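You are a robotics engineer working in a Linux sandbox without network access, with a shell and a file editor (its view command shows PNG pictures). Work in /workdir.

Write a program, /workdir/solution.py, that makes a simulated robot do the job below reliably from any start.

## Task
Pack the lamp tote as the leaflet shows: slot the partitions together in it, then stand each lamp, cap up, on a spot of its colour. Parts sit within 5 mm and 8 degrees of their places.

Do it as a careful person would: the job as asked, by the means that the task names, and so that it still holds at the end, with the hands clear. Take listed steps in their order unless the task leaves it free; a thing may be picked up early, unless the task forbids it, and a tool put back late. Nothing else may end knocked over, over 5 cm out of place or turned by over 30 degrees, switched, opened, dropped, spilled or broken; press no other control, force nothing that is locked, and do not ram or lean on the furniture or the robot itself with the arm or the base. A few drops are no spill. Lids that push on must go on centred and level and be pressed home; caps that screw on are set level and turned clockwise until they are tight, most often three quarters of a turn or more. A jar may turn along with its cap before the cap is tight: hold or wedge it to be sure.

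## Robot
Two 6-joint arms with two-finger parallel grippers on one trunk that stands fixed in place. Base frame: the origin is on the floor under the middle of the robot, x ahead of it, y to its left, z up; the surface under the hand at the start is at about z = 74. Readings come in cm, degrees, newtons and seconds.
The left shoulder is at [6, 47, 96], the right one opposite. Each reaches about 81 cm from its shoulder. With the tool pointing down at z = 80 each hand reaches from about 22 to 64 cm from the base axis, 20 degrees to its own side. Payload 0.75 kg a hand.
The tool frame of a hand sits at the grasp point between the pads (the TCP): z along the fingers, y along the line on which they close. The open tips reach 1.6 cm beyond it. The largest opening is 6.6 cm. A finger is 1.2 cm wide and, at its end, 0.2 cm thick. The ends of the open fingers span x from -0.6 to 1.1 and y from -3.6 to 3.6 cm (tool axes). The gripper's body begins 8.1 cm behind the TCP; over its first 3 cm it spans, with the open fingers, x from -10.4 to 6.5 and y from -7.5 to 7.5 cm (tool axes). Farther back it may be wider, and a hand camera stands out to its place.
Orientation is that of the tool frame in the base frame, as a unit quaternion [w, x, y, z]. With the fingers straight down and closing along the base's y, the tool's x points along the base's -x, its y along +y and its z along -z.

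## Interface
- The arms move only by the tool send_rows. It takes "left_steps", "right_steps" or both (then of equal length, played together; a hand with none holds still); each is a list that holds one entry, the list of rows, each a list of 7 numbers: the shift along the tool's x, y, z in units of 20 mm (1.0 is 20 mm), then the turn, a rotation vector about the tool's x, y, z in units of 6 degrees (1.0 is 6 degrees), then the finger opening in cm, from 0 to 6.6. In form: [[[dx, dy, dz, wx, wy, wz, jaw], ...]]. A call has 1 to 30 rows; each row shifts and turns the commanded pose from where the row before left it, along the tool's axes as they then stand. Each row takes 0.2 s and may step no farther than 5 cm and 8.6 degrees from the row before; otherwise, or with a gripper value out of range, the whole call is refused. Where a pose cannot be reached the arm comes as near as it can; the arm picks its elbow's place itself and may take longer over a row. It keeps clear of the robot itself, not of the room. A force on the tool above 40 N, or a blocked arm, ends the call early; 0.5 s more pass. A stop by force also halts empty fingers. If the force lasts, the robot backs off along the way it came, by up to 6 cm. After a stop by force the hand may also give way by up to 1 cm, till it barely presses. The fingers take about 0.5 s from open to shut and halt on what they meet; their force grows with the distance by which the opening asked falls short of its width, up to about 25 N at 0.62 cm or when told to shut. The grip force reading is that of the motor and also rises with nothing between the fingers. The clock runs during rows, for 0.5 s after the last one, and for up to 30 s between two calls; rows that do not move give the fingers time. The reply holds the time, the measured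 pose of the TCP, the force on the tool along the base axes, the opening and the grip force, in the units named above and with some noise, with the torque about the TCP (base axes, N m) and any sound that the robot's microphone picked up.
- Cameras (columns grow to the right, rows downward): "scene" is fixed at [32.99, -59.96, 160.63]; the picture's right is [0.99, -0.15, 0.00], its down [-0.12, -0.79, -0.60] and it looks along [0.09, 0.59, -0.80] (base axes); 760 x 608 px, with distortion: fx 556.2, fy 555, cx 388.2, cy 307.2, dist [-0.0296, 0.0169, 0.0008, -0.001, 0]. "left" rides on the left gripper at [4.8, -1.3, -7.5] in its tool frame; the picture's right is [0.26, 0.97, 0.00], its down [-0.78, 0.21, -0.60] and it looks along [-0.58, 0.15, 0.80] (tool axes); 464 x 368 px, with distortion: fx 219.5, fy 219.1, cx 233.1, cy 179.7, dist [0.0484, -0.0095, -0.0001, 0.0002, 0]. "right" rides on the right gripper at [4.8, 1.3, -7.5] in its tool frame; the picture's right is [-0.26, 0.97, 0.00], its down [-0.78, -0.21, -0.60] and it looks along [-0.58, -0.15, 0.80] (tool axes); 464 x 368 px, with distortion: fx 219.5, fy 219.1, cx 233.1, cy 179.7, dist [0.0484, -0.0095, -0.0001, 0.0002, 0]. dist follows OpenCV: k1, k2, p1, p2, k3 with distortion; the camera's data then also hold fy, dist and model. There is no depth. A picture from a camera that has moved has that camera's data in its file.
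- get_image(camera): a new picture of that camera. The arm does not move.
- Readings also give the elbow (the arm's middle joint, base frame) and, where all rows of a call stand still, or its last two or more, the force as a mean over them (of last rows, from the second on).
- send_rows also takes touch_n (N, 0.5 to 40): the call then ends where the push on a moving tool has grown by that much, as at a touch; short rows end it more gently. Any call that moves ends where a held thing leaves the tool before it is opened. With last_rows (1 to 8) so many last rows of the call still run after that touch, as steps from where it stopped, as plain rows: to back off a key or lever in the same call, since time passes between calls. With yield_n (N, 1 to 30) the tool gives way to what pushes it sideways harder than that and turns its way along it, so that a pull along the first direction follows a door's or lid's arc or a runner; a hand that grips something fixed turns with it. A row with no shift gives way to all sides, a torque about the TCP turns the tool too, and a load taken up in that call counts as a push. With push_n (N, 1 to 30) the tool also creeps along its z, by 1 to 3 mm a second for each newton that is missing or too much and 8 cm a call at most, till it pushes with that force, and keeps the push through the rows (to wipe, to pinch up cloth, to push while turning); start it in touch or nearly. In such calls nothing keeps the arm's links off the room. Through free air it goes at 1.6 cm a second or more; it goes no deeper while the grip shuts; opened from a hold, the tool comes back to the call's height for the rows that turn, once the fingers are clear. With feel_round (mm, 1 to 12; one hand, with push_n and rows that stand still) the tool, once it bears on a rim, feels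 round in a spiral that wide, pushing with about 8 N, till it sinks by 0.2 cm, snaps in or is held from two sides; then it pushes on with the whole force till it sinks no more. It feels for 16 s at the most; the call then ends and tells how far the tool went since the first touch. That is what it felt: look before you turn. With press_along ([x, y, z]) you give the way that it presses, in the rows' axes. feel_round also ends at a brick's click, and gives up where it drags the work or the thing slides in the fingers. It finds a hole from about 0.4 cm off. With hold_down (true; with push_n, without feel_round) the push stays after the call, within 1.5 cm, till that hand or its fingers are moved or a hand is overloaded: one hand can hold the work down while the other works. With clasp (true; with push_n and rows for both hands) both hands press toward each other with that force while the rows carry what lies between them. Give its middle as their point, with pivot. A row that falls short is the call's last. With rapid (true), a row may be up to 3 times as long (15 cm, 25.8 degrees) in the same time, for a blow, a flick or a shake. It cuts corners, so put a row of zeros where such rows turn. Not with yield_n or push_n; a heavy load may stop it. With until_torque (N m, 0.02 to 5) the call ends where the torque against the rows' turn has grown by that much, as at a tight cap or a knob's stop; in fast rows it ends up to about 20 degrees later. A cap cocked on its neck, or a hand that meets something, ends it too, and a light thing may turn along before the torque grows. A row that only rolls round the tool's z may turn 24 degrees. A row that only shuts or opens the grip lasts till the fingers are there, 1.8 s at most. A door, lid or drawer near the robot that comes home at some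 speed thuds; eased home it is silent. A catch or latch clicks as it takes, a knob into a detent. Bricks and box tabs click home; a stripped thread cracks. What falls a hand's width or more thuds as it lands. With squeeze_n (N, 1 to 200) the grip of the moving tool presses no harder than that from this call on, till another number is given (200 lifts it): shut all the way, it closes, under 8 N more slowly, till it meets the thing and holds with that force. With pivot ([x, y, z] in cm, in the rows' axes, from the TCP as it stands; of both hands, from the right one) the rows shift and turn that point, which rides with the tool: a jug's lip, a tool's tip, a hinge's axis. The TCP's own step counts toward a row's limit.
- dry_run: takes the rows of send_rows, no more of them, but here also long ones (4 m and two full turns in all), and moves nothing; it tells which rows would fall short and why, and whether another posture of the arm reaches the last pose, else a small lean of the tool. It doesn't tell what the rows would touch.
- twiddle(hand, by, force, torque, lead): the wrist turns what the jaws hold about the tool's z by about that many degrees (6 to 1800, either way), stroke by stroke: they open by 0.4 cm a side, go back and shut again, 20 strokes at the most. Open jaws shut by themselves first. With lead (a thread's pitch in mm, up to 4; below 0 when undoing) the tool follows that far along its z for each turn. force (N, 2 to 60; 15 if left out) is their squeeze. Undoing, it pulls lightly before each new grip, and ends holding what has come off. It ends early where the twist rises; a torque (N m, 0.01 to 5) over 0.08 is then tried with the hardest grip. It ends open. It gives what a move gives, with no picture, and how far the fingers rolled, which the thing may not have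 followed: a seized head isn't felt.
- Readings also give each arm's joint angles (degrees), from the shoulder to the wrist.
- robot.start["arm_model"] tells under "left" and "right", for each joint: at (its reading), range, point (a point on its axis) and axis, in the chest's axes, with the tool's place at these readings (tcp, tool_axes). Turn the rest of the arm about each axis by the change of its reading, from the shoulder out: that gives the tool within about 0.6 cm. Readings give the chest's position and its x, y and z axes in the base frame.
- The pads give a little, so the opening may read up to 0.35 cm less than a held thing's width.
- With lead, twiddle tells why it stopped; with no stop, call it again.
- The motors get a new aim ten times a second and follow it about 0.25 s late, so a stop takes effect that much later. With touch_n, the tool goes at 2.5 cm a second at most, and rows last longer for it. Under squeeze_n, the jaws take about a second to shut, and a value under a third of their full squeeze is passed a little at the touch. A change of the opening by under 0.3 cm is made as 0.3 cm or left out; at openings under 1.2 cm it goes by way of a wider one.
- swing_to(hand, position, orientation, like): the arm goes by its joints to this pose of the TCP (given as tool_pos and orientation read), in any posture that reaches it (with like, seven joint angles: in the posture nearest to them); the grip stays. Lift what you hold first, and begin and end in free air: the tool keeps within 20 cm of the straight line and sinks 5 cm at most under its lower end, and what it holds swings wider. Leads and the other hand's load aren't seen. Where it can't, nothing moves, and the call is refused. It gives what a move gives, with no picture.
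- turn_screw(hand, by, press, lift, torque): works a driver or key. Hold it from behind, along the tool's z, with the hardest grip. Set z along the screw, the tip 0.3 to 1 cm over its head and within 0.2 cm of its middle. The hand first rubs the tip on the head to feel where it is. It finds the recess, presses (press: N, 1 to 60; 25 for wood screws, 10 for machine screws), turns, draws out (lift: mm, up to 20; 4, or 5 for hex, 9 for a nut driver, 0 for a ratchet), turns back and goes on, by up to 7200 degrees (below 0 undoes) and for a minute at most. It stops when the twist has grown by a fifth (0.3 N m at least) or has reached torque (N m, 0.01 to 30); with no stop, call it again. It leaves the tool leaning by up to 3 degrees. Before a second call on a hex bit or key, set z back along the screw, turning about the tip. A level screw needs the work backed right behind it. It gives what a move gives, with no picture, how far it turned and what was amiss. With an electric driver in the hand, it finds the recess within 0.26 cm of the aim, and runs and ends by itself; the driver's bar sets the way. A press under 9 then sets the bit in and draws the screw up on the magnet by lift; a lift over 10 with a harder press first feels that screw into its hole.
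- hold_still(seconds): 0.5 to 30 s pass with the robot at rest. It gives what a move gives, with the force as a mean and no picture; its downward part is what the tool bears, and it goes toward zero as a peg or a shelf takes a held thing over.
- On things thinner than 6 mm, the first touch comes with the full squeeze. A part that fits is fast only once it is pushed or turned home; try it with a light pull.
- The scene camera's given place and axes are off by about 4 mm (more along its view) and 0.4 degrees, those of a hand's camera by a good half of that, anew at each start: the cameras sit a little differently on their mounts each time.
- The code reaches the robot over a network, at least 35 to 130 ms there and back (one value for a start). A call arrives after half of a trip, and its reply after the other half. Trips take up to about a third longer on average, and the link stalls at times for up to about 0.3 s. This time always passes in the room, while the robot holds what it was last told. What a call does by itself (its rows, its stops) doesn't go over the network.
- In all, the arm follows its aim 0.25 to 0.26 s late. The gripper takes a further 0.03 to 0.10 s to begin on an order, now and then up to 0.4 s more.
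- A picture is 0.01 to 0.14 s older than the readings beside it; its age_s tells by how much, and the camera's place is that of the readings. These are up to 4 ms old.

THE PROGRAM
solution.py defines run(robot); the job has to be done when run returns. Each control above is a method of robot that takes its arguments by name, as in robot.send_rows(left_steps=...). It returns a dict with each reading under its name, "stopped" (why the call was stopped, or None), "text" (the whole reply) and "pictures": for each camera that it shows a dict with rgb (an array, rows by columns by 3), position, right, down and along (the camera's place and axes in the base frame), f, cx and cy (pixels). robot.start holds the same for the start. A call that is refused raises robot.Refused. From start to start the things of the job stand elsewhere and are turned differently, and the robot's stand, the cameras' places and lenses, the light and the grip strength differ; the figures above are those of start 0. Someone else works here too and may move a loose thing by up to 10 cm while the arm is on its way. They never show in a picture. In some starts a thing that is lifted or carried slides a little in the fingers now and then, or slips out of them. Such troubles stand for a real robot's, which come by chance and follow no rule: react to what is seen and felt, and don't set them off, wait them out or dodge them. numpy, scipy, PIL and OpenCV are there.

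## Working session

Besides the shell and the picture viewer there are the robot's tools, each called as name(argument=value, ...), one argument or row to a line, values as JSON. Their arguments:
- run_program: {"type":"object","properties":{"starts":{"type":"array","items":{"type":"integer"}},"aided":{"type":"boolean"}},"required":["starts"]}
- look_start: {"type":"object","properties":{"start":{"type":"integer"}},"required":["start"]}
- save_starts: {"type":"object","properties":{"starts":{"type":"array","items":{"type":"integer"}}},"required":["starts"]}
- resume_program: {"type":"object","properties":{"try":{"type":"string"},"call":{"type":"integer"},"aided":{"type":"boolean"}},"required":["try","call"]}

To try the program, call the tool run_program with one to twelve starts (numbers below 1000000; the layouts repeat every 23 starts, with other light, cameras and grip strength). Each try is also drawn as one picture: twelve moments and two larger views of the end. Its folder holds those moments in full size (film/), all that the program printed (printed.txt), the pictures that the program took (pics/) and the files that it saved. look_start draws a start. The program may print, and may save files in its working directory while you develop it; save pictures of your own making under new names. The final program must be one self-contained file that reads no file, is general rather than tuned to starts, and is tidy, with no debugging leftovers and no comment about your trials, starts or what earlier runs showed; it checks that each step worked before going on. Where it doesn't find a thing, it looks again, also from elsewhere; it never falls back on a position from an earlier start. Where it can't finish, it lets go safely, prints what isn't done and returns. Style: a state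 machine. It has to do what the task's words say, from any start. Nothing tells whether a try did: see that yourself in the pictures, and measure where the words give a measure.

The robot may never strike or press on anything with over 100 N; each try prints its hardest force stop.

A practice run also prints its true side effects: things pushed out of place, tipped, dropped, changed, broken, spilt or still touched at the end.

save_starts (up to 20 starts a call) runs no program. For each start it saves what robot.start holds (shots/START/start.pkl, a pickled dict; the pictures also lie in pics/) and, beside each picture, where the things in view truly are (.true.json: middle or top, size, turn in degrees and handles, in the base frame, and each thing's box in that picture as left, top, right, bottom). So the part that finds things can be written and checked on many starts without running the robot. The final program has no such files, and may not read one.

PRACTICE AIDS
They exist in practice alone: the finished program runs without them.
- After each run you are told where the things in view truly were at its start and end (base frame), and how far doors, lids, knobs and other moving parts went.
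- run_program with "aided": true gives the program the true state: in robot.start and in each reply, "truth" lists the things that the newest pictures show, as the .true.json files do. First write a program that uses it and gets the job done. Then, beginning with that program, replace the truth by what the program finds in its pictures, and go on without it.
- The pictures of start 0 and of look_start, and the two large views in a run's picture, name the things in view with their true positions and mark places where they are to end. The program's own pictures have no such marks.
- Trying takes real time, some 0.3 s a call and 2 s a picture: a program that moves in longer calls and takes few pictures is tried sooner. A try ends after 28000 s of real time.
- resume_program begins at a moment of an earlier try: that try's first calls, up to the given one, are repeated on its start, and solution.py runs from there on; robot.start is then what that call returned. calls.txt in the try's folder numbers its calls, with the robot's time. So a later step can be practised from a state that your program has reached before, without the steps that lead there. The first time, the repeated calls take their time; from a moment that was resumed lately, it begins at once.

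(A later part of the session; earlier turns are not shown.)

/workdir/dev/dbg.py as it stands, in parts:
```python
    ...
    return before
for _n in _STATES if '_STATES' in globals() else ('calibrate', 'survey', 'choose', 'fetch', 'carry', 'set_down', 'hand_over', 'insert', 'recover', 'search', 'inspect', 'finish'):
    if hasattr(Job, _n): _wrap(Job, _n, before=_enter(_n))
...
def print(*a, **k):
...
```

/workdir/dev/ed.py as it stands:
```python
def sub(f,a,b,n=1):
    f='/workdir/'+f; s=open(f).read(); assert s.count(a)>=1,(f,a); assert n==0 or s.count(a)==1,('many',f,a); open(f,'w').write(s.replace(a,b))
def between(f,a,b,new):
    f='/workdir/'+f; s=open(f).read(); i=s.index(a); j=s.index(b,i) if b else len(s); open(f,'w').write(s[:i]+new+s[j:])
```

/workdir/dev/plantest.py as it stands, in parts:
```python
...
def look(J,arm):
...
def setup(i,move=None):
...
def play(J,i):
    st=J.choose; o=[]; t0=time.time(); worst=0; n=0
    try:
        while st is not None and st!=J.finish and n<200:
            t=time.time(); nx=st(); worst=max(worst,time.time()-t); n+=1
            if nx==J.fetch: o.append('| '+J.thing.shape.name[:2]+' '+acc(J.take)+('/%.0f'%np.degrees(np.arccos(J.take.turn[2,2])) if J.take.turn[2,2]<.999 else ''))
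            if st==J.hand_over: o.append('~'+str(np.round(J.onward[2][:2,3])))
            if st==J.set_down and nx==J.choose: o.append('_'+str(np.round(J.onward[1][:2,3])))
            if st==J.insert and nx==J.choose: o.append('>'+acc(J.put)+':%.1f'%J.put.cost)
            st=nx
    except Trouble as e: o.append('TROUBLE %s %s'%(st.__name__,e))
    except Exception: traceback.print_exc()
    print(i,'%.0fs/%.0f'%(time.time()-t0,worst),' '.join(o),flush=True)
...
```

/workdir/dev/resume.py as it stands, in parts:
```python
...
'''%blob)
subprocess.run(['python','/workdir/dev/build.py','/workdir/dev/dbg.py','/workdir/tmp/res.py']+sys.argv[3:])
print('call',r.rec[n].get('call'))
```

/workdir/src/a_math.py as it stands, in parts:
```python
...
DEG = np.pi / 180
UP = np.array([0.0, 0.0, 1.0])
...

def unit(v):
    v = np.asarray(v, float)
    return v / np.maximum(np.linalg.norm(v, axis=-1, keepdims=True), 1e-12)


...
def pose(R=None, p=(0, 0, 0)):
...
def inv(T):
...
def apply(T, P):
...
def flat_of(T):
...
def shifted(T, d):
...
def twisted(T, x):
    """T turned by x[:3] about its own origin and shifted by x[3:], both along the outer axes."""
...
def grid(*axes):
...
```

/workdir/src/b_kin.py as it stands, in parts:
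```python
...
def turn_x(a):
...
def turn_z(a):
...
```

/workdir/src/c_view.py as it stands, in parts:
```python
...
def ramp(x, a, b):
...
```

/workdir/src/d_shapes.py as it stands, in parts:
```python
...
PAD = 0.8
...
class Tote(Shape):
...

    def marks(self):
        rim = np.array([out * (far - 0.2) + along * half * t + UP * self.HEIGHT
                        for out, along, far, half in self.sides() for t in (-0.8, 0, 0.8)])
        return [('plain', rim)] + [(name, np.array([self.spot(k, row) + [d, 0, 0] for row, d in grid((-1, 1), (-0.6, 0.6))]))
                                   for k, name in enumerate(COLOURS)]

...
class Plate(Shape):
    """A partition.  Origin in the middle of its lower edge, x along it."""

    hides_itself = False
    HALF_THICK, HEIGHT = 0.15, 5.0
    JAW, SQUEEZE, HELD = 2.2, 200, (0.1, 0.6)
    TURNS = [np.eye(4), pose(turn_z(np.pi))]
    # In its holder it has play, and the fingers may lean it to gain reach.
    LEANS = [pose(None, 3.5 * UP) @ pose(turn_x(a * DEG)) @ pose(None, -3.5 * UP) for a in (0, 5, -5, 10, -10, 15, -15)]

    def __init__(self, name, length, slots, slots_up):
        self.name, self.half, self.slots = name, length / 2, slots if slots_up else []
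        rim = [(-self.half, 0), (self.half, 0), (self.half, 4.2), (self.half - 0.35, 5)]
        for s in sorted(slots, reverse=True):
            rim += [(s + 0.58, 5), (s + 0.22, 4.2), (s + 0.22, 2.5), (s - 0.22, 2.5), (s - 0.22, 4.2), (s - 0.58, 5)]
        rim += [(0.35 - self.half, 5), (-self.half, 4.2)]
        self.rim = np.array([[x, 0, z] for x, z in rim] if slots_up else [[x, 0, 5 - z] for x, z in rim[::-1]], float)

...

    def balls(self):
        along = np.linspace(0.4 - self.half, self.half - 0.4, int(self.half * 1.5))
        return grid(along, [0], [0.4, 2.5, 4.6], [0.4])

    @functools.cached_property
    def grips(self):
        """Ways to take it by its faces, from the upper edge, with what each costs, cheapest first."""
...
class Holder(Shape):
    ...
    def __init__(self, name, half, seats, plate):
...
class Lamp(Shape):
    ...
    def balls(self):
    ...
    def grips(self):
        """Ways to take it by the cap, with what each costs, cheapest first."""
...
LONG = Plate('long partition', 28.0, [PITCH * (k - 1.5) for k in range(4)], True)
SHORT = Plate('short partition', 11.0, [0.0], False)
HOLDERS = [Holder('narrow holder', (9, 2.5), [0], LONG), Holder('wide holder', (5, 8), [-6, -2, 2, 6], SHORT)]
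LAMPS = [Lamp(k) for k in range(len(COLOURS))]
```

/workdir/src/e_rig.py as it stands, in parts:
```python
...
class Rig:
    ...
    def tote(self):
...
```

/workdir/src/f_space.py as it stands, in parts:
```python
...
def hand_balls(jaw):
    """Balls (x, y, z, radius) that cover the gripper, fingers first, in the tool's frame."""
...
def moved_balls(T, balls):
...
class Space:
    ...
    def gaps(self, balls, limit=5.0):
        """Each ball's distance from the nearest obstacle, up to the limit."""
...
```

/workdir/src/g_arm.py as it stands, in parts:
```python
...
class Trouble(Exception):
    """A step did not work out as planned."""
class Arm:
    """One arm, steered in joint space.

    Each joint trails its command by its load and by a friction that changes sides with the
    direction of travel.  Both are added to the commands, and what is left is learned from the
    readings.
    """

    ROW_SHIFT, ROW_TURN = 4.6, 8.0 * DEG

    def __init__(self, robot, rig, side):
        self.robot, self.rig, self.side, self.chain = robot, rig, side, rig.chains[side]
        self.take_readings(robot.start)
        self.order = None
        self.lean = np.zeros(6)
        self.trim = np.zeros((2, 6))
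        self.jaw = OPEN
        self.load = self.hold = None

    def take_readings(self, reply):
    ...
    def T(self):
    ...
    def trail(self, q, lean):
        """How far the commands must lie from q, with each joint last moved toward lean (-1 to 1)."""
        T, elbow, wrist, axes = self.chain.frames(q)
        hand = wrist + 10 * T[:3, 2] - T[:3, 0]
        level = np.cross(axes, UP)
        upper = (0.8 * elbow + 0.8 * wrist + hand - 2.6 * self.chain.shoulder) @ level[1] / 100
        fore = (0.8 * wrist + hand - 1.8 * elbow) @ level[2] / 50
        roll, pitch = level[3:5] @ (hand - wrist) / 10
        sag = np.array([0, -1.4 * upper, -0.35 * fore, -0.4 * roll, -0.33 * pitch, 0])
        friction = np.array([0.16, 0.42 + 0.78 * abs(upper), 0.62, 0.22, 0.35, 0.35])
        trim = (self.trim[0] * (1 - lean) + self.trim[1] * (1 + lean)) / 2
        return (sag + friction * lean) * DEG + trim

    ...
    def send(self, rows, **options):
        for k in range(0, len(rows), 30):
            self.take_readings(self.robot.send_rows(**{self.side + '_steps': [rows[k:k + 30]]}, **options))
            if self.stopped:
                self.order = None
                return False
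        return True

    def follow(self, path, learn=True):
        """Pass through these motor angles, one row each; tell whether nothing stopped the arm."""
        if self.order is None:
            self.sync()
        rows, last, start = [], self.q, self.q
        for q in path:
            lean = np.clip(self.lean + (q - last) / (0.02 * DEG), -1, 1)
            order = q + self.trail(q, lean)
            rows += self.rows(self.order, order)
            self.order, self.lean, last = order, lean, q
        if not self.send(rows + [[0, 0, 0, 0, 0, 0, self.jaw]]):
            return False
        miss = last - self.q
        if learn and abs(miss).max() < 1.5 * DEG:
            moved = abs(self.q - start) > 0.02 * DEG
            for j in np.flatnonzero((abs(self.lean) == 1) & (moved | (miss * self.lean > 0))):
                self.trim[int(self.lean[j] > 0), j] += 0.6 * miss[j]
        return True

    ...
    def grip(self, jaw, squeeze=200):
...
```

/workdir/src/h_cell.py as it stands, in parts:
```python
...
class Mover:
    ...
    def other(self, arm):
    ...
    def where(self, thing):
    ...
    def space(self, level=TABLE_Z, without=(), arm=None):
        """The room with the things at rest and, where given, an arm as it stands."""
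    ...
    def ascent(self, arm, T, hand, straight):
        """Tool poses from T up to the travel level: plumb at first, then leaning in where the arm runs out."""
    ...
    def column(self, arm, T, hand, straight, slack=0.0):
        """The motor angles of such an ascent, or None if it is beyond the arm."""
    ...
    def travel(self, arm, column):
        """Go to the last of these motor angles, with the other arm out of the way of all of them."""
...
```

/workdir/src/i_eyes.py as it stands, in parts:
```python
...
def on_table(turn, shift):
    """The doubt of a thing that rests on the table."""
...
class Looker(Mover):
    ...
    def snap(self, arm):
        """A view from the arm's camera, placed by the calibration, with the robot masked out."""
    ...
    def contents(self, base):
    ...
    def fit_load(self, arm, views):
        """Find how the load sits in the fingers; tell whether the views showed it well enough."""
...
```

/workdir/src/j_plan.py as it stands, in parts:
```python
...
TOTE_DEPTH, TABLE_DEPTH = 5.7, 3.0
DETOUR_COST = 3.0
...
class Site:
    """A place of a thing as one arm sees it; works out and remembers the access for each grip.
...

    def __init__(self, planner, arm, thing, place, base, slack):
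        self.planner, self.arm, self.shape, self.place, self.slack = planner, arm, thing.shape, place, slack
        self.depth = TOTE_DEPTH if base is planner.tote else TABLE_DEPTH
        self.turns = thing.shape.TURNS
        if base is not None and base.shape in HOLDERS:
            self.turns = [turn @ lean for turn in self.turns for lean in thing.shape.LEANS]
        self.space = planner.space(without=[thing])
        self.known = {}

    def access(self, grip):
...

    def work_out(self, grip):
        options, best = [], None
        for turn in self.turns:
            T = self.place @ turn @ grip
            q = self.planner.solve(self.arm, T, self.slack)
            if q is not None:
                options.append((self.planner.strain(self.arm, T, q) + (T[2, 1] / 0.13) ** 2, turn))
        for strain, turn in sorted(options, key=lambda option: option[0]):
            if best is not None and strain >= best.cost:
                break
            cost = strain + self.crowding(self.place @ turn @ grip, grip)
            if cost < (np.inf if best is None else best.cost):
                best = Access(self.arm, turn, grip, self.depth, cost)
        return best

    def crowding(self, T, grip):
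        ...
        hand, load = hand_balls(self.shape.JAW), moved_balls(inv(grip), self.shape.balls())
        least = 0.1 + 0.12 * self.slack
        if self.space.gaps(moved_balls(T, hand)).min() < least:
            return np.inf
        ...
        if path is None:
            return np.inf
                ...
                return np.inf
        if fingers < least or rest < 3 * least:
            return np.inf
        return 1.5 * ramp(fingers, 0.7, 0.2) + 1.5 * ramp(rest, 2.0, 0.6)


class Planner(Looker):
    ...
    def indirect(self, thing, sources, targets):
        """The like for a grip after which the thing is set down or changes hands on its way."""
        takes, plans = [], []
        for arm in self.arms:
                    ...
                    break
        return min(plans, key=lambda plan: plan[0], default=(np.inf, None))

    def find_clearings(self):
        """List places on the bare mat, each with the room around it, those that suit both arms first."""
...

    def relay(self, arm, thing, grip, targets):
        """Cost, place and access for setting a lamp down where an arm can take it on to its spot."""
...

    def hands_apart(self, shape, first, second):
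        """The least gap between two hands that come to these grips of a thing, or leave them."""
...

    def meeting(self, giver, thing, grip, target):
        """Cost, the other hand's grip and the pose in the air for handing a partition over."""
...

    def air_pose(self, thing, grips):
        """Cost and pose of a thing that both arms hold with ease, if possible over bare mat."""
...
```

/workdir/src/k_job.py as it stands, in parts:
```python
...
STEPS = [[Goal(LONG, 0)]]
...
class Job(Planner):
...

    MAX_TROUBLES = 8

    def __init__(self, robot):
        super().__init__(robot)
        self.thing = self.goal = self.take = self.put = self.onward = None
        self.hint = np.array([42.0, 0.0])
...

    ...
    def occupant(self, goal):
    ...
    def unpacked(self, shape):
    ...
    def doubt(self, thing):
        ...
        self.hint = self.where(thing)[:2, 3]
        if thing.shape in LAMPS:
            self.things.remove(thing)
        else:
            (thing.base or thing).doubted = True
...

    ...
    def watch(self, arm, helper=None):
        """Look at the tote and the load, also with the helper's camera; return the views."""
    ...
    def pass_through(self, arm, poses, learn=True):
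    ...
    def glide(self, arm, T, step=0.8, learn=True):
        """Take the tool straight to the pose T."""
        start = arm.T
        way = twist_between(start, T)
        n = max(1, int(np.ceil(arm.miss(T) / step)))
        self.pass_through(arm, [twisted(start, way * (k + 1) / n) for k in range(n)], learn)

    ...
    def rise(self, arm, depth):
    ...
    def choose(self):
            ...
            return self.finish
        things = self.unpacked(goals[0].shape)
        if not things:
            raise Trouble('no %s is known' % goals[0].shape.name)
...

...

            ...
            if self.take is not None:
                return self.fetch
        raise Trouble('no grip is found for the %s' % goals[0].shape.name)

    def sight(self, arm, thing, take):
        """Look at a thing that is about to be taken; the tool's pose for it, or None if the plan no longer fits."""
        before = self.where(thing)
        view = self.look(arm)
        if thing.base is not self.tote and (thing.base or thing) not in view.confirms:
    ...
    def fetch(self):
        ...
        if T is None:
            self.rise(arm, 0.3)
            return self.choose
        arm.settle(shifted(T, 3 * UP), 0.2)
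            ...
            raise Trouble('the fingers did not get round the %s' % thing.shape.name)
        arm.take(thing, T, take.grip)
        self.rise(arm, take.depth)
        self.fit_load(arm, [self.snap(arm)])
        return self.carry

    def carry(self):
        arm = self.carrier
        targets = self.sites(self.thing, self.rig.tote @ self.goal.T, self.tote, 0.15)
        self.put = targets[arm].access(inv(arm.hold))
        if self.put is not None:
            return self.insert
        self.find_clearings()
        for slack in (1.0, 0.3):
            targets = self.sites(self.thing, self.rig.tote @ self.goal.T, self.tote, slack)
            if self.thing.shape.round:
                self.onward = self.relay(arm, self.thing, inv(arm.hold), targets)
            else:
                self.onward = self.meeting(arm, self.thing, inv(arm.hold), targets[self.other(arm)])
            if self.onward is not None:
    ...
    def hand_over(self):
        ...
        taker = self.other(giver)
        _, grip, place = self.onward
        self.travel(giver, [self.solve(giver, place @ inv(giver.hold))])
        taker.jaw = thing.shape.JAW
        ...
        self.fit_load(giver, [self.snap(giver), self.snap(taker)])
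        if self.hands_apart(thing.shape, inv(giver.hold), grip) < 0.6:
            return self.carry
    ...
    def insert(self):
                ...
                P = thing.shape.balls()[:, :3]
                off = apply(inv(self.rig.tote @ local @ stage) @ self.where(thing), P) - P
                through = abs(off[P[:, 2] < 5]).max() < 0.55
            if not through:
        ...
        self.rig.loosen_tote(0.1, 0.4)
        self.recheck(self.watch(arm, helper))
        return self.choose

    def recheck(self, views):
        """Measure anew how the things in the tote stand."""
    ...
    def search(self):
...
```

View /workdir/tmp/a.png

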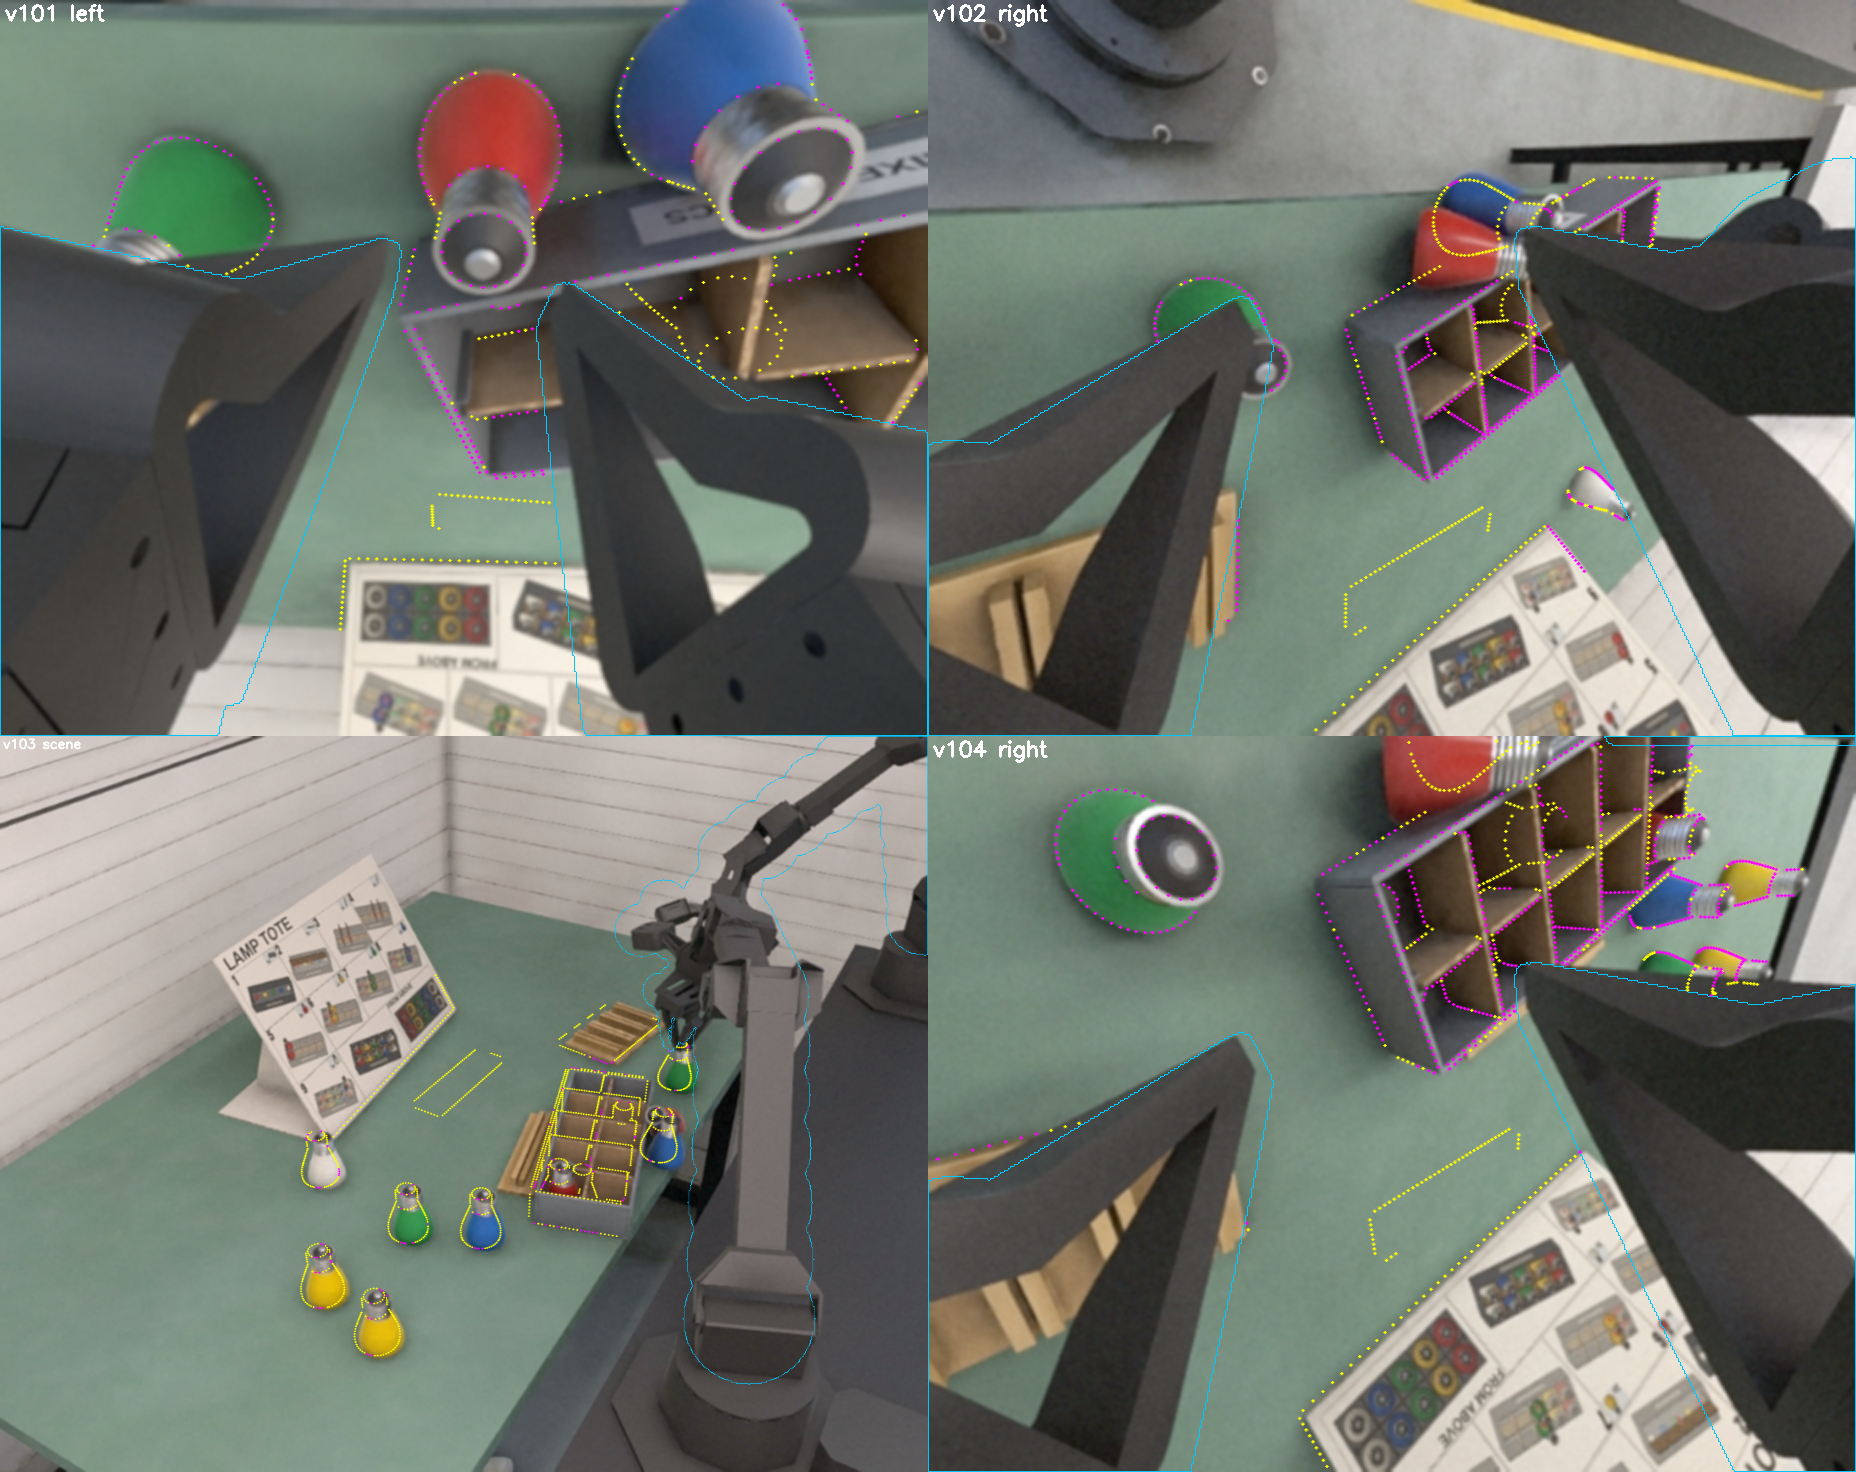

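```bash
cd /workdir && python - <<'E'
import sys; sys.path.insert(0,'dev')
from ed import *
# arm
sub('src/g_arm.py',"""    ROW_SHIFT, ROW_TURN = 4.6, 8.0 * DEG
""","""    ROW_SHIFT, ROW_TURN = 4.6, 8.0 * DEG
    # A move ends in a slight rolling to and fro (degrees), which brings the joints closer to their aims.
    SHIVER = (0.4, -0.8, 0.8, -0.8, 0.4, 0)
""")
sub('src/g_arm.py',"np.array([0.16, 0.42 + 0.78 * abs(upper), 0.62, 0.22, 0.35, 0.35])","np.array([0.1, 0.36 + 0.78 * abs(upper), 0.42, 0.08, 0.2, 0.12])")
between('src/g_arm.py',"        if not self.send(rows + [[0, 0, 0, 0, 0, 0, self.jaw]]):","        return True\n\n    def miss",
"""        if not self.send(rows + [[0, 0, 0, 0, 0, roll / 6, self.jaw] for roll in self.SHIVER]):
            return False
        if learn and abs(last - self.q).max() < 2 * DEG:
            miss, moved = np.clip(last - self.q, -0.8 * DEG, 0.8 * DEG), abs(self.q - start) > 0.02 * DEG
            for j in np.flatnonzero((abs(self.lean) == 1) & (moved | (miss * self.lean > 0))):
                self.trim[:, j] += 0.4 * miss[j]
                self.trim[int(self.lean[j] > 0), j] += 0.15 * miss[j]
""")
# shapes
sub('src/d_shapes.py',"""    # In its holder it has play, and the fingers may lean it to gain reach.
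    LEANS = [pose(None, 3.5 * UP) @ pose(turn_x(a * DEG)) @ pose(None, -3.5 * UP) for a in (0, 5, -5, 10, -10, 15, -15)]
""","""    # To draw its holder nearer, the fingers may lean it and so gain reach; leaning, it cannot be lifted out.
    LEANS = [turn @ pose(None, 3.5 * UP) @ pose(turn_x(a * DEG)) @ pose(None, -3.5 * UP)
             for turn in TURNS for a in range(-16, 17, 4)]
""")
sub('src/d_shapes.py',"""    def marks(self):
        inner, outer""","""    def balls(self):
        return grid(*(np.linspace(0.4 - half, half - 0.4, int(half * 1.5)) for half in self.half), [0.5], [0.5])

    def marks(self):
        inner, outer""")
# planner
between('src/j_plan.py',"    def __init__(self, planner, arm, thing, place, base, slack):","        self.space = planner","""    def __init__(self, planner, arm, thing, place, base, slack, turns=None):
        self.planner, self.arm, self.shape, self.place, self.slack = planner, arm, thing.shape, place, slack
        self.depth = TOTE_DEPTH if base is planner.tote else TABLE_DEPTH
        self.turns = turns or thing.shape.TURNS
""")
sub('src/j_plan.py',"least = 0.1 + 0.12 * self.slack","least = 0.25 * self.slack")
sub('src/j_plan.py',"""        if fingers < least or rest < 3 * least:
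            return np.inf
        return 1.5 * ramp(fingers, 0.7, 0.2) + 1.5 * ramp(rest, 2.0, 0.6)""","""        if fingers < least or rest < 0.2 + 2 * least:
            return np.inf
        return 1.5 * ramp(fingers, 0.7, 0.2) + 3 * ramp(fingers, 0.4, 0.1) + 1.5 * ramp(rest, 2.0, 0.6)""")
between('src/j_plan.py',"        takes, plans = [], []","    def find_clearings","""        takes, best = [], (np.inf, None)
        for arm in self.arms:
            if thing.shape.round or any(targets[self.other(arm)].access(grip) for grip, _ in thing.shape.grips):
                takes += [(cost + take.cost + DETOUR_COST, take) for grip, cost in thing.shape.grips
                          for take in [sources[arm].access(grip)] if take]
        for cost, take in sorted(takes, key=lambda option: option[0])[:60]:
            if best[1] and (thing.shape.round or cost + 1.5 > best[0]):
                break
            if thing.shape.round:
                onward = self.relay(take.arm, thing, take.grip, targets)
            else:
                onward = self.meeting(take.arm, thing, take.grip, targets[self.other(take.arm)])
            if onward and cost + onward[0] < best[0]:
                best = cost + onward[0], take
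        return best

    def towing(self, thing):
        \"\"\"Access to a partition that is too far off to be lifted, and the twist that draws its holder nearer.\"\"\"
        holder, options = thing.base, []
        home, inside = holder.T, self.contents(holder)
        room = self.space(0, without=[holder] + inside)
        body = np.vstack([holder.shape.balls()] + [moved_balls(t.T, t.shape.balls()) for t in inside])
        for arm in self.arms:
            site = Site(self, arm, thing, self.where(thing), holder, 0.5, thing.shape.LEANS)
            takes = sorted(filter(None, (site.access(grip) for grip, _ in thing.shape.grips)), key=lambda take: take.cost)
            for far, turn in itertools.product((2, 3, 4), (0, -8, 8, -16, 16)) if takes else []:
                way = np.r_[turn * DEG * UP, far * unit((arm.chain.shoulder - home[:3, 3]) * [1, 1, 0])]
                if min(room.gaps(moved_balls(twisted(home, way * t), body)).min() for t in (0.5, 1)) > 0.7:
                    holder.T = twisted(home, way)
                    after = Site(self, arm, thing, self.where(thing), holder, 1.0)
                    holder.T = home
                    options += [(take.cost + end.cost + 0.1 * far + 0.01 * abs(turn), take, way)
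                                for take in takes[:12] for end in [after.access(take.grip)] if end]
        return min(options, key=lambda option: option[0], default=(0, None, None))[1:]

""")
# job
sub('src/k_job.py',"self.thing = self.goal = self.take = self.put = self.onward = None","self.thing = self.goal = self.take = self.put = self.onward = self.tow_by = None")
sub('src/k_job.py',"""        if thing.shape in LAMPS:
            self.things.remove(thing)
        else:""","""        if thing.shape in LAMPS:
            self.things = [t for t in self.things if t is not thing]
        else:""")
sub('src/k_job.py',"""        start = arm.T
        self.pass_through(arm, [shifted(start, 0.3 * UP)] + self.ascent(arm, start, self.hand(arm), depth)[1:])
""","""        \"\"\"Go up to the travel level, plumb for as much of this depth as the arm can.\"\"\"
        start, hand = arm.T, self.hand(arm)
        depth = min(depth, self.ascent(arm, start, hand, 0.3)[-1][2, 3] - start[2, 3])
        depth = next((d for d in (depth, depth / 2) if self.column(arm, start, hand, d, -0.3)), 0.3)
        self.pass_through(arm, [shifted(start, 0.3 * UP)] + self.ascent(arm, start, hand, depth)[1:])
""")
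sub('src/k_job.py',"""        things = self.unpacked(goals[0].shape)
""","""        things, self.tow_by = self.unpacked(goals[0].shape), None
""")
sub('src/k_job.py',"""                return self.fetch
        raise Trouble('no grip""","""                return self.fetch
        for self.thing in things:
            if self.thing.base is not None and self.thing.base.shape in HOLDERS:
                self.take, self.tow_by = self.towing(self.thing)
                if self.take is not None:
                    return self.fetch
        raise Trouble('no grip""")
sub('src/k_job.py',"""        arm.take(thing, T, take.grip)
        self.rise(arm, take.depth)
        self.fit_load(arm, [self.snap(arm)])
        return self.carry
""","""        arm.take(thing, T, take.grip)
        if self.tow_by is not None:
            return self.tow
        self.rise(arm, take.depth)
        self.fit_load(arm, [self.snap(arm)])
        return self.carry

    def tow(self):
        arm, thing, holder = self.carrier, self.thing, self.thing.base
        holder.T, holder.cov = twisted(holder.T, self.tow_by), on_table(2, 0.5)
        upright = pose(turn_z(flat_of(self.take.turn)[2]))
        arm.load = None
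        self.glide(arm, holder.T @ thing.T @ upright @ self.take.grip, 0.4, False)
        arm.grip(thing.shape.JAW + 0.6)
        self.rise(arm, TABLE_DEPTH)
        self.look(arm)
        return self.choose
""")
sub('src/k_job.py',"""                off = apply(inv(self.rig.tote @ local @ stage) @ self.where(thing), P) - P
                through = abs(off[P[:, 2] < 5]).max() < 0.55""","""                off = (apply(inv(self.rig.tote @ local @ stage) @ self.where(thing), P) - P)[P[:, 2] < 5]
                through = max(abs(off[:, :2]).max(), off[:, 2].max()) < 0.55""")
sub('src/k_job.py',"""        self.recheck(self.watch(arm, helper))
        return self.choose""","""        self.recheck(self.watch(arm, helper))
        self.troubles *= self.occupant(self.goal) is None
        return self.choose""")
sub('src/k_job.py',"            self.rise(arm, 0.3)\n        return self.search","            self.rise(arm, TOTE_DEPTH)\n        return self.search")
sub('src/k_job.py',"MAX_TROUBLES = 8","MAX_TROUBLES = 6")
sub('dev/dbg.py',"'fetch', 'carry'","'fetch', 'tow', 'carry'")
sub('dev/plantest.py',"            if st==J.hand_over:","            if st==J.tow: o.append('TOW'+str(np.round(J.tow_by/([DEG]*3+[1]*3),1)[2:5]))\n            if st==J.hand_over:")
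E
python dev/build.py; (OMP_NUM_THREADS=1 timeout 550 python dev/plantest.py 20 1 > tmp/pa.txt 2>&1 &  OMP_NUM_THREADS=1 timeout 550 python dev/plantest.py 9 6 > tmp/pb.txt 2>&1; wait); cat tmp/pa.txt tmp/pb.txt
```

```text
20 14s/5 | lo R(-12.6,4.0)30/8 TOW[-16.   -1.7  -1.1] | lo R(-10.2,3.5)20 >R(-10.2,3.5)20:0.2 | sh R(-2.4,3.5)10 >R(-2.4,3.5)10:0.1 | sh R(-3.0,3.5)0 >R(-3.0,3.5)0:0.0 | sh R(2.4,3.5)0 >R(2.4,3.5)0:0.0 | sh R(2.4,3.5)0 >R(2.4,3.5)0:0.0 | re R20 >R20:0.1 | re R10 >R10:0.0 | ye L30 >L30:0.3 | ye R10 >R10:0.0 | gr L40 >L40:2.2 | gr R0 >R0:0.0 | bl R0 >R0:0.0 | bl L20 _[30. -1.] | bl R0 >R0:0.0 | wh L20 _[30. -1.] | wh R0 >R0:0.0 | wh L0 _[30. -1.] | wh R0 >R0:0.0
1 27s/9 | lo R(-12.6,3.5)40 ~[28.  9.] >L(0.6,3.5)10f:0.1 | sh R(-3.0,3.5)10f ~[28. -9.] >L(2.4,4.0)40f:2.0 | sh R(-3.0,3.5)10f ~[28. -9.] >L(2.4,4.0)40f:2.2 | sh R(-2.4,3.5)30 >R(-2.4,3.5)30:1.1 | sh R(-3.0,3.5)10 >R(-3.0,3.5)10:0.3 | re L30 >L30:0.3 | re L10 >L10:0.0 | ye L10 >L10:0.0 | ye L0 >L0:0.0 | gr L30 >L30:0.3 | gr L10 >L10:0.0 | bl L20 >L20:0.3 | bl L10 >L10:0.3 | wh R40 >R40:0.7 | wh L30 >L30:0.2
9 11s/2 | lo L(-12.6,4.0)30 ~[28. -0.] >R(0.6,3.5)20f:0.1 | sh R(-3.0,3.5)0 >R(-3.0,3.5)0:0.1 | sh R(-3.0,3.5)0 >R(-3.0,3.5)0:0.0 | sh R(-2.4,4.0)30 >R(-2.4,4.0)30:1.2 | sh R(-3.0,3.5)10 >R(-3.0,3.5)10:0.2 | re R0 >R0:0.0 | re L0 _[29. -1.] | re R0 >R0:0.0 | ye L50 >L50:1.0 | ye L40 >L40:0.3 | gr R20 >R20:0.0 | gr R10 >R10:0.0 | bl R20 >R20:0.3 | bl L10 >L10:0.3 | wh L20 >L20:0.0 | wh L10 >L10:0.0
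6 46s/20 | lo L(-10.2,3.5)20 >L(-10.2,3.5)20:0.1 | sh R(-3.6,3.5)20 ~[30.  6.] >L(1.8,4.0)40:3.9 | sh R(-4.8,3.5)20 ~[30.  6.] >L(3.0,4.0)30:5.9 | sh R(-3.0,3.5)10 >R(-3.0,3.5)10:0.4 | sh R(-2.4,4.0)30 >R(-2.4,4.0)30:0.9 | re L50f >L50f:0.4 | re L0 >L0:0.0 | ye L30 >L30:0.3 | ye L0 >L0:0.0 | gr L30 >L30:0.4 | gr R30 >R30:0.1 | bl L20 >L20:0.2 | bl L10 >L10:0.1 | wh L30 >L30:0.6 | wh L20 >L20:0.3
```

```bash
cd /workdir && cat > tmp/t.py <<'E'
import sys; sys.path.insert(0,'/workdir/dev')
from plantest import *
J=setup(6); th=[t for t in J.things if t.shape is LONG][0]; th.base=J.tote; th.T=STEPS[0][0].T
J.find_clearings()
def nm(g): return '(%.1f,%.1f)%d%s'%(*apply(g,PAD*UP)[[0,2]],round(np.degrees(np.arccos(-g[2,2]))),'f'*int(g[1,1]<0))
L,R_=J.arms
for goal in STEPS[1]:
  for th in [t for t in J.things if t.shape is SHORT][::3]:
    S=Site(J,R_,th,J.where(th),th.base,1); Tg=Site(J,L,th,J.rig.tote@goal.T,J.tote,1)
    takes=sorted([(c+S.access(g).cost,k) for k,(g,c) in enumerate(SHORT.grips) if S.access(g)]); puts=sorted([(c+Tg.access(g).cost,k) for k,(g,c) in enumerate(SHORT.grips) if Tg.access(g)])
    out=[]
    for r,(c1,i) in enumerate(takes):
        g=SHORT.grips[i][0]
        for c2,j in puts:
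            if c1+c2>7: break
            for turn in SHORT.TURNS:
                o=turn@SHORT.grips[j][0]
                if o[:3,2]@g[:3,2]<np.cos(30*DEG):
                    d=J.hands_apart(SHORT,g,o)
                    if d>1: out.append((c1+c2,r,g,o,d))
    out.sort(key=lambda o:o[0]); print(goal.T[0,3],len(takes),len(puts),len(out))
    for c,r,g,o,d in out[:7]:
        a=J.air_pose(th,{R_:g,L:o}); print('   %.2f rank %d %s %s apart %.1f air %s'%(c,r,nm(g),nm(o),d,a and round(a[0],2)))
E
OMP_NUM_THREADS=1 python tmp/t.py
```

```text
-8.55 290 106 751
   2.85 rank 226 (-4.8,3.5)30 (1.8,3.5)20 apart 1.1 air 0.38
   3.03 rank 195 (-4.8,3.5)20f (2.4,4.0)20 apart 1.5 air 0.99
   3.15 rank 195 (-4.8,3.5)20f (2.4,3.5)20 apart 1.4 air 0.99
   3.16 rank 257 (-4.8,3.5)30f (2.4,3.5)10 apart 1.5 air 0.98
   3.19 rank 148 (-4.8,3.5)10f (1.8,4.0)30 apart 1.0 air 0.97
   3.32 rank 250 (-4.8,4.0)30 (1.8,3.5)20 apart 1.4 air 0.38
   3.37 rank 226 (-4.8,3.5)30 (2.4,4.0)20 apart 1.3 air 0.38
-8.55 301 106 457
   2.56 rank 222 (-4.8,3.5)30f (2.4,3.5)10 apart 1.5 air 0.98
   2.69 rank 153 (-4.8,3.5)20f (2.4,4.0)20 apart 1.5 air 0.99
   2.81 rank 153 (-4.8,3.5)20f (2.4,3.5)20 apart 1.4 air 0.99
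   2.91 rank 222 (-4.8,3.5)30f (1.8,3.5)20 apart 2.7 air 0.94
   2.92 rank 222 (-4.8,3.5)30f (2.4,4.0)20f apart 1.2 air 0.4
   2.92 rank 222 (-4.8,3.5)30f (3.0,3.5)10 apart 2.1 air 0.98
   2.93 rank 222 (-4.8,3.5)30f (3.0,3.5)20f apart 1.5 air 0.4
-2.85 290 111 906
   2.51 rank 195 (-4.8,3.5)20f (1.8,3.5)30f apart 1.1 air 0.4
   2.84 rank 226 (-4.8,3.5)30 (1.8,3.5)20 apart 1.1 air 0.38
   2.86 rank 188 (-4.2,3.5)20f (2.4,3.5)30f apart 1.1 air 0.4
   2.93 rank 148 (-4.8,3.5)10f (1.8,4.0)30 apart 1.0 air 0.97
   2.94 rank 195 (-4.8,3.5)20f (2.4,3.5)30f apart 1.6 air 0.4
   2.95 rank 188 (-4.2,3.5)20f (2.4,4.0)30f apart 1.4 air 0.4
   3.01 rank 195 (-4.8,3.5)20f (1.8,4.0)30f apart 1.4 air 0.4
-2.85 301 111 611
   2.17 rank 153 (-4.8,3.5)20f (1.8,3.5)30f apart 1.1 air 0.4
   2.56 rank 150 (-4.2,3.5)20f (2.4,3.5)30f apart 1.1 air 0.4
   2.60 rank 153 (-4.8,3.5)20f (2.4,3.5)30f apart 1.6 air 0.4
   2.64 rank 150 (-4.2,3.5)20f (2.4,4.0)30f apart 1.4 air 0.4
   2.67 rank 153 (-4.8,3.5)20f (1.8,4.0)30f apart 1.4 air 0.4
   2.68 rank 153 (-4.8,3.5)20f (2.4,4.0)30f apart 1.9 air 0.4
   2.68 rank 153 (-4.8,3.5)20f (2.4,4.0)20 apart 1.5 air 0.99
```

```bash
cd /workdir && python - <<'E'
import sys; sys.path.insert(0,'dev')
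from ed import *
sub('src/j_plan.py',"""    def work_out(self, grip):""","""    def options(self):
        \"\"\"The cost and the access of each grip that the arm has on the thing here, cheapest first.\"\"\"
        return sorted(((cost + access.cost, access) for grip, cost in self.shape.grips
                       for access in [self.access(grip)] if access), key=first)

    def work_out(self, grip):""")
between('src/j_plan.py',"        takes, best = [], (np.inf, None)","    def towing","""        if thing.shape.round:
            for cost, take in sorted((option for arm in self.arms for option in sources[arm].options()), key=first):
                onward = self.relay(take.arm, thing, take.grip, targets)
                if onward:
                    return DETOUR_COST + cost + onward[0], take
            return np.inf, None
        plans = []
        for arm in self.arms:
            holds = [(cost, take.grip) for cost, take in sources[arm].options()]
            found = holds and self.meeting(arm, thing, holds, self.puts(targets[self.other(arm)]), 1.3)
            if found:
                plans.append((DETOUR_COST + found[0], sources[arm].access(found[1])))
        return min(plans, key=first, default=(np.inf, None))

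""")
sub('src/j_plan.py',"""            takes = sorted(filter(None, (site.access(grip) for grip, _ in thing.shape.grips)), key=lambda take: take.cost)
""","""            takes = site.options()[:12]
""")
sub('src/j_plan.py',"""                    options += [(take.cost + end.cost + 0.1 * far + 0.01 * abs(turn), take, way)
                                for take in takes[:12] for end in [after.access(take.grip)] if end]
        return min(options, key=lambda option: option[0], default=(0, None, None))[1:]""","""                    options += [(cost + end.cost + 0.1 * far + 0.02 * abs(turn), take, way)
                                for cost, take in takes for end in [after.access(take.grip)] if end]
        return min(options, key=first, default=(0, None, None))[1:]""")
between('src/j_plan.py',"    def hands_apart","    def air_pose","""    def hands_apart(self, shape, one, other):
        \"\"\"The least gap between two hands that come to these grips of a thing, or leave them.\"\"\"
        hand = hand_balls(shape.JAW)
        a, b = (np.vstack([moved_balls(grip @ pose(None, -back * UP), hand) for back in (0, 2.5)])
                for grip in (one, other))
        return (cdist(a[:, :3], b[:, :3]) - a[:, 3:] - b[:, 3]).min()

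    def puts(self, target):
        \"\"\"Costs and grips with which a partition can be put in a site, whichever way round.\"\"\"
        return [(cost, turn @ put.grip) for cost, put in target.options() for turn in target.shape.TURNS]

    def meeting(self, giver, thing, holds, others, apart):
        \"\"\"The best way to hand a partition over, given each hand's choice of (cost, grip).

        Returns the cost, the two grips and the pose in the air, or None.
        \"\"\"
        if not others:
            return None
        costs, bodies = zip(*[(np.array([cost for cost, _ in grips]), [apply(grip, -12 * UP) for _, grip in grips])
                              for grips in (holds, others)])
        pairs = np.argwhere(cdist(*bodies) > 14.5)
        pairs = pairs[np.argsort(costs[0][pairs[:, 0]] + costs[1][pairs[:, 1]])]
        roomy = ((i, j) for i, j in pairs if self.hands_apart(thing.shape, holds[i][1], others[j][1]) > apart)
        for i, j in itertools.islice(roomy, 60):
            found = self.air_pose(thing, {giver: holds[i][1], self.other(giver): others[j][1]})
            if found:
                return costs[0][i] + costs[1][j] + found[0], holds[i][1], others[j][1], found[1]
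        return None

    def pass_on(self, giver, thing, targets):
        \"\"\"The meeting that takes a held partition on: to the hand that puts it in, or there and back for a new grip.\"\"\"
        taker, hold = self.other(giver), [(0, inv(giver.hold))]
        found = self.meeting(giver, thing, hold, self.puts(targets[taker]), 0.9)
        if found:
            return found
        free = [(cost, turn @ grip) for grip, cost in thing.shape.grips for turn in thing.shape.TURNS
                if self.hands_apart(thing.shape, hold[0][1], turn @ grip) > 1.3]
        back = free and self.meeting(taker, thing, free, self.puts(targets[giver]), 1.3)
        return self.meeting(giver, thing, hold, [(0, back[1])], 0.9) if back else None

""")
sub('src/j_plan.py',"key=lambda option: option[0]","key=first",0)
sub('src/h_cell.py',"key=lambda option: option[0]","key=first",0)
sub('src/k_job.py',"key=lambda plan: plan[0]","key=first",0)
sub('src/a_math.py',"def unit(v):","def first(option):\n    return option[0]\n\n\ndef unit(v):")
sub('src/k_job.py',"self.onward = self.meeting(arm, self.thing, inv(arm.hold), targets[self.other(arm)])","self.onward = self.pass_on(arm, self.thing, targets)")
sub('src/k_job.py',"_, grip, place = self.onward\n        self.travel(giver","grip, place = self.onward[2:]\n        self.travel(giver")
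sub('src/k_job.py',"grip) < 0.6:","grip) < 0.5:")
sub('dev/plantest.py',"J.onward[2][:2,3]","J.onward[3][:2,3]")
E
python dev/build.py; (OMP_NUM_THREADS=1 timeout 570 python dev/plantest.py 20 1 0 2 3 4 5 7 8 10 11 12 > tmp/pa.txt 2>&1 &  OMP_NUM_THREADS=1 timeout 570 python dev/plantest.py 9 6 13 14 15 16 17 18 19 21 22 > tmp/pb.txt 2>&1; wait); cat tmp/pa.txt tmp/pb.txt | python -c "
import sys,re
for l in sys.stdin:
    parts=l.strip().split('|'); print(parts[0],'|'.join(p for p in parts[1:] if '~' in p or 'TOW' in p or 'TROUB' in p or re.search(r':([1-9])',p)))"
```

```text
20 14s/4   lo R(-12.6,4.0)30/8 TOW[-8.  -1.7 -1.1] | gr L40 >L40:2.2 
1 16s/3   lo R(-12.6,3.5)40 ~[28.  9.] >L(-0.6,3.5)10:0.1 | sh R(-4.8,3.5)30f ~[28. -9.] >L(2.4,3.5)20f:0.1 | sh R(-4.8,3.5)20f ~[28. -9.] >L(1.8,3.5)30f:0.2 | sh R(-2.4,3.5)30 >R(-2.4,3.5)30:1.1 
0 12s/2   sh R(-4.8,3.5)20f ~[30. -8.] >L(2.4,4.0)20:0.3 
2 12s/2   sh R(-4.2,3.5)20f ~[28. -9.] >L(2.4,3.5)30f:0.6 
3 11s/2   sh R(-3.0,3.5)20 >R(-3.0,3.5)20:1.0 | sh R(-4.8,3.5)20f ~[33. -4.] >L(1.8,3.5)30f:0.4 | wh L40 >L40:1.7 
4 8s/1  
5 8s/1  
7 12s/3   sh R(-4.8,3.5)30f ~[ 30. -16.] >L(1.8,3.5)10:0.1 
8 10s/2   wh L40 >L40:1.6
10 10s/1   bl L40 >L40:1.6 
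11 8s/1   ye R50 >R50:1.0 | ye L40 >L40:1.7 
12 9s/1   wh L40 >L40:2.2 
9 11s/2   lo L(-12.6,4.0)30 ~[28. -0.] >R(5.4,3.5)0f:0.1 | sh R(-2.4,4.0)30 >R(-2.4,4.0)30:1.2 | ye L50 >L50:1.0 
6 17s/3   sh R(-4.8,3.5)20f ~[30.  6.] >L(2.4,4.0)20:0.3 | sh R(-4.8,3.5)20f ~[30.  3.] >L(1.8,3.5)30f:0.2 | sh R(-4.8,3.5)20f ~[30.  3.] >L(1.8,3.5)30f:0.2 
13 8s/1  
14 13s/3   sh R(-4.8,3.5)30f ~[28. -9.] >L(1.8,3.5)10:0.0 
15 9s/2   sh R(-2.4,3.5)30 >R(-2.4,3.5)30:1.1 | wh L40 >L40:2.0 
16 9s/2   wh L40 >L40:1.7 
17 10s/2   sh R(-3.0,4.0)30 >R(-3.0,4.0)30:1.4 
18 11s/2   wh L40 >L40:1.7 
19 9s/1   sh R(-1.8,4.0)40 >R(-1.8,4.0)40:1.4 | bl L40 >L40:1.6 
21 10s/4   sh R(-4.8,3.5)30f ~[30.  9.] >L(1.8,3.5)10:0.1 | sh R(-4.8,3.5)40 TROUBLE hand_over there is no free way for the left arm
22 9s/1   bl L40 >L40:1.6 
```

```bash
cd /workdir; ls; wc -l src/*.py solution.py; ls dev; ls tries 2>/dev/null | tail
```

```text
dev
pics
runs
shots
solution.py
src
start0
tmp
   111 src/a_math.py
    85 src/b_kin.py
   310 src/c_view.py
   299 src/d_shapes.py
   100 src/e_rig.py
    62 src/f_space.py
   135 src/g_arm.py
   197 src/h_cell.py
   210 src/i_eyes.py
   222 src/j_plan.py
   431 src/k_job.py
  2162 solution.py
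  4324 total
base.py
build.py
cam0.py
chk.py
dbg.py
e1.py
e2.py
e3.py
e4.py
e5.py
e6.py
e7.py
ed.py
fol.py
kin.py
lib.py
mont.py
moves.py
p1.py
p2.py
p3.py
plantest.py
plot.py
resume.py
show.py
tr.py
```

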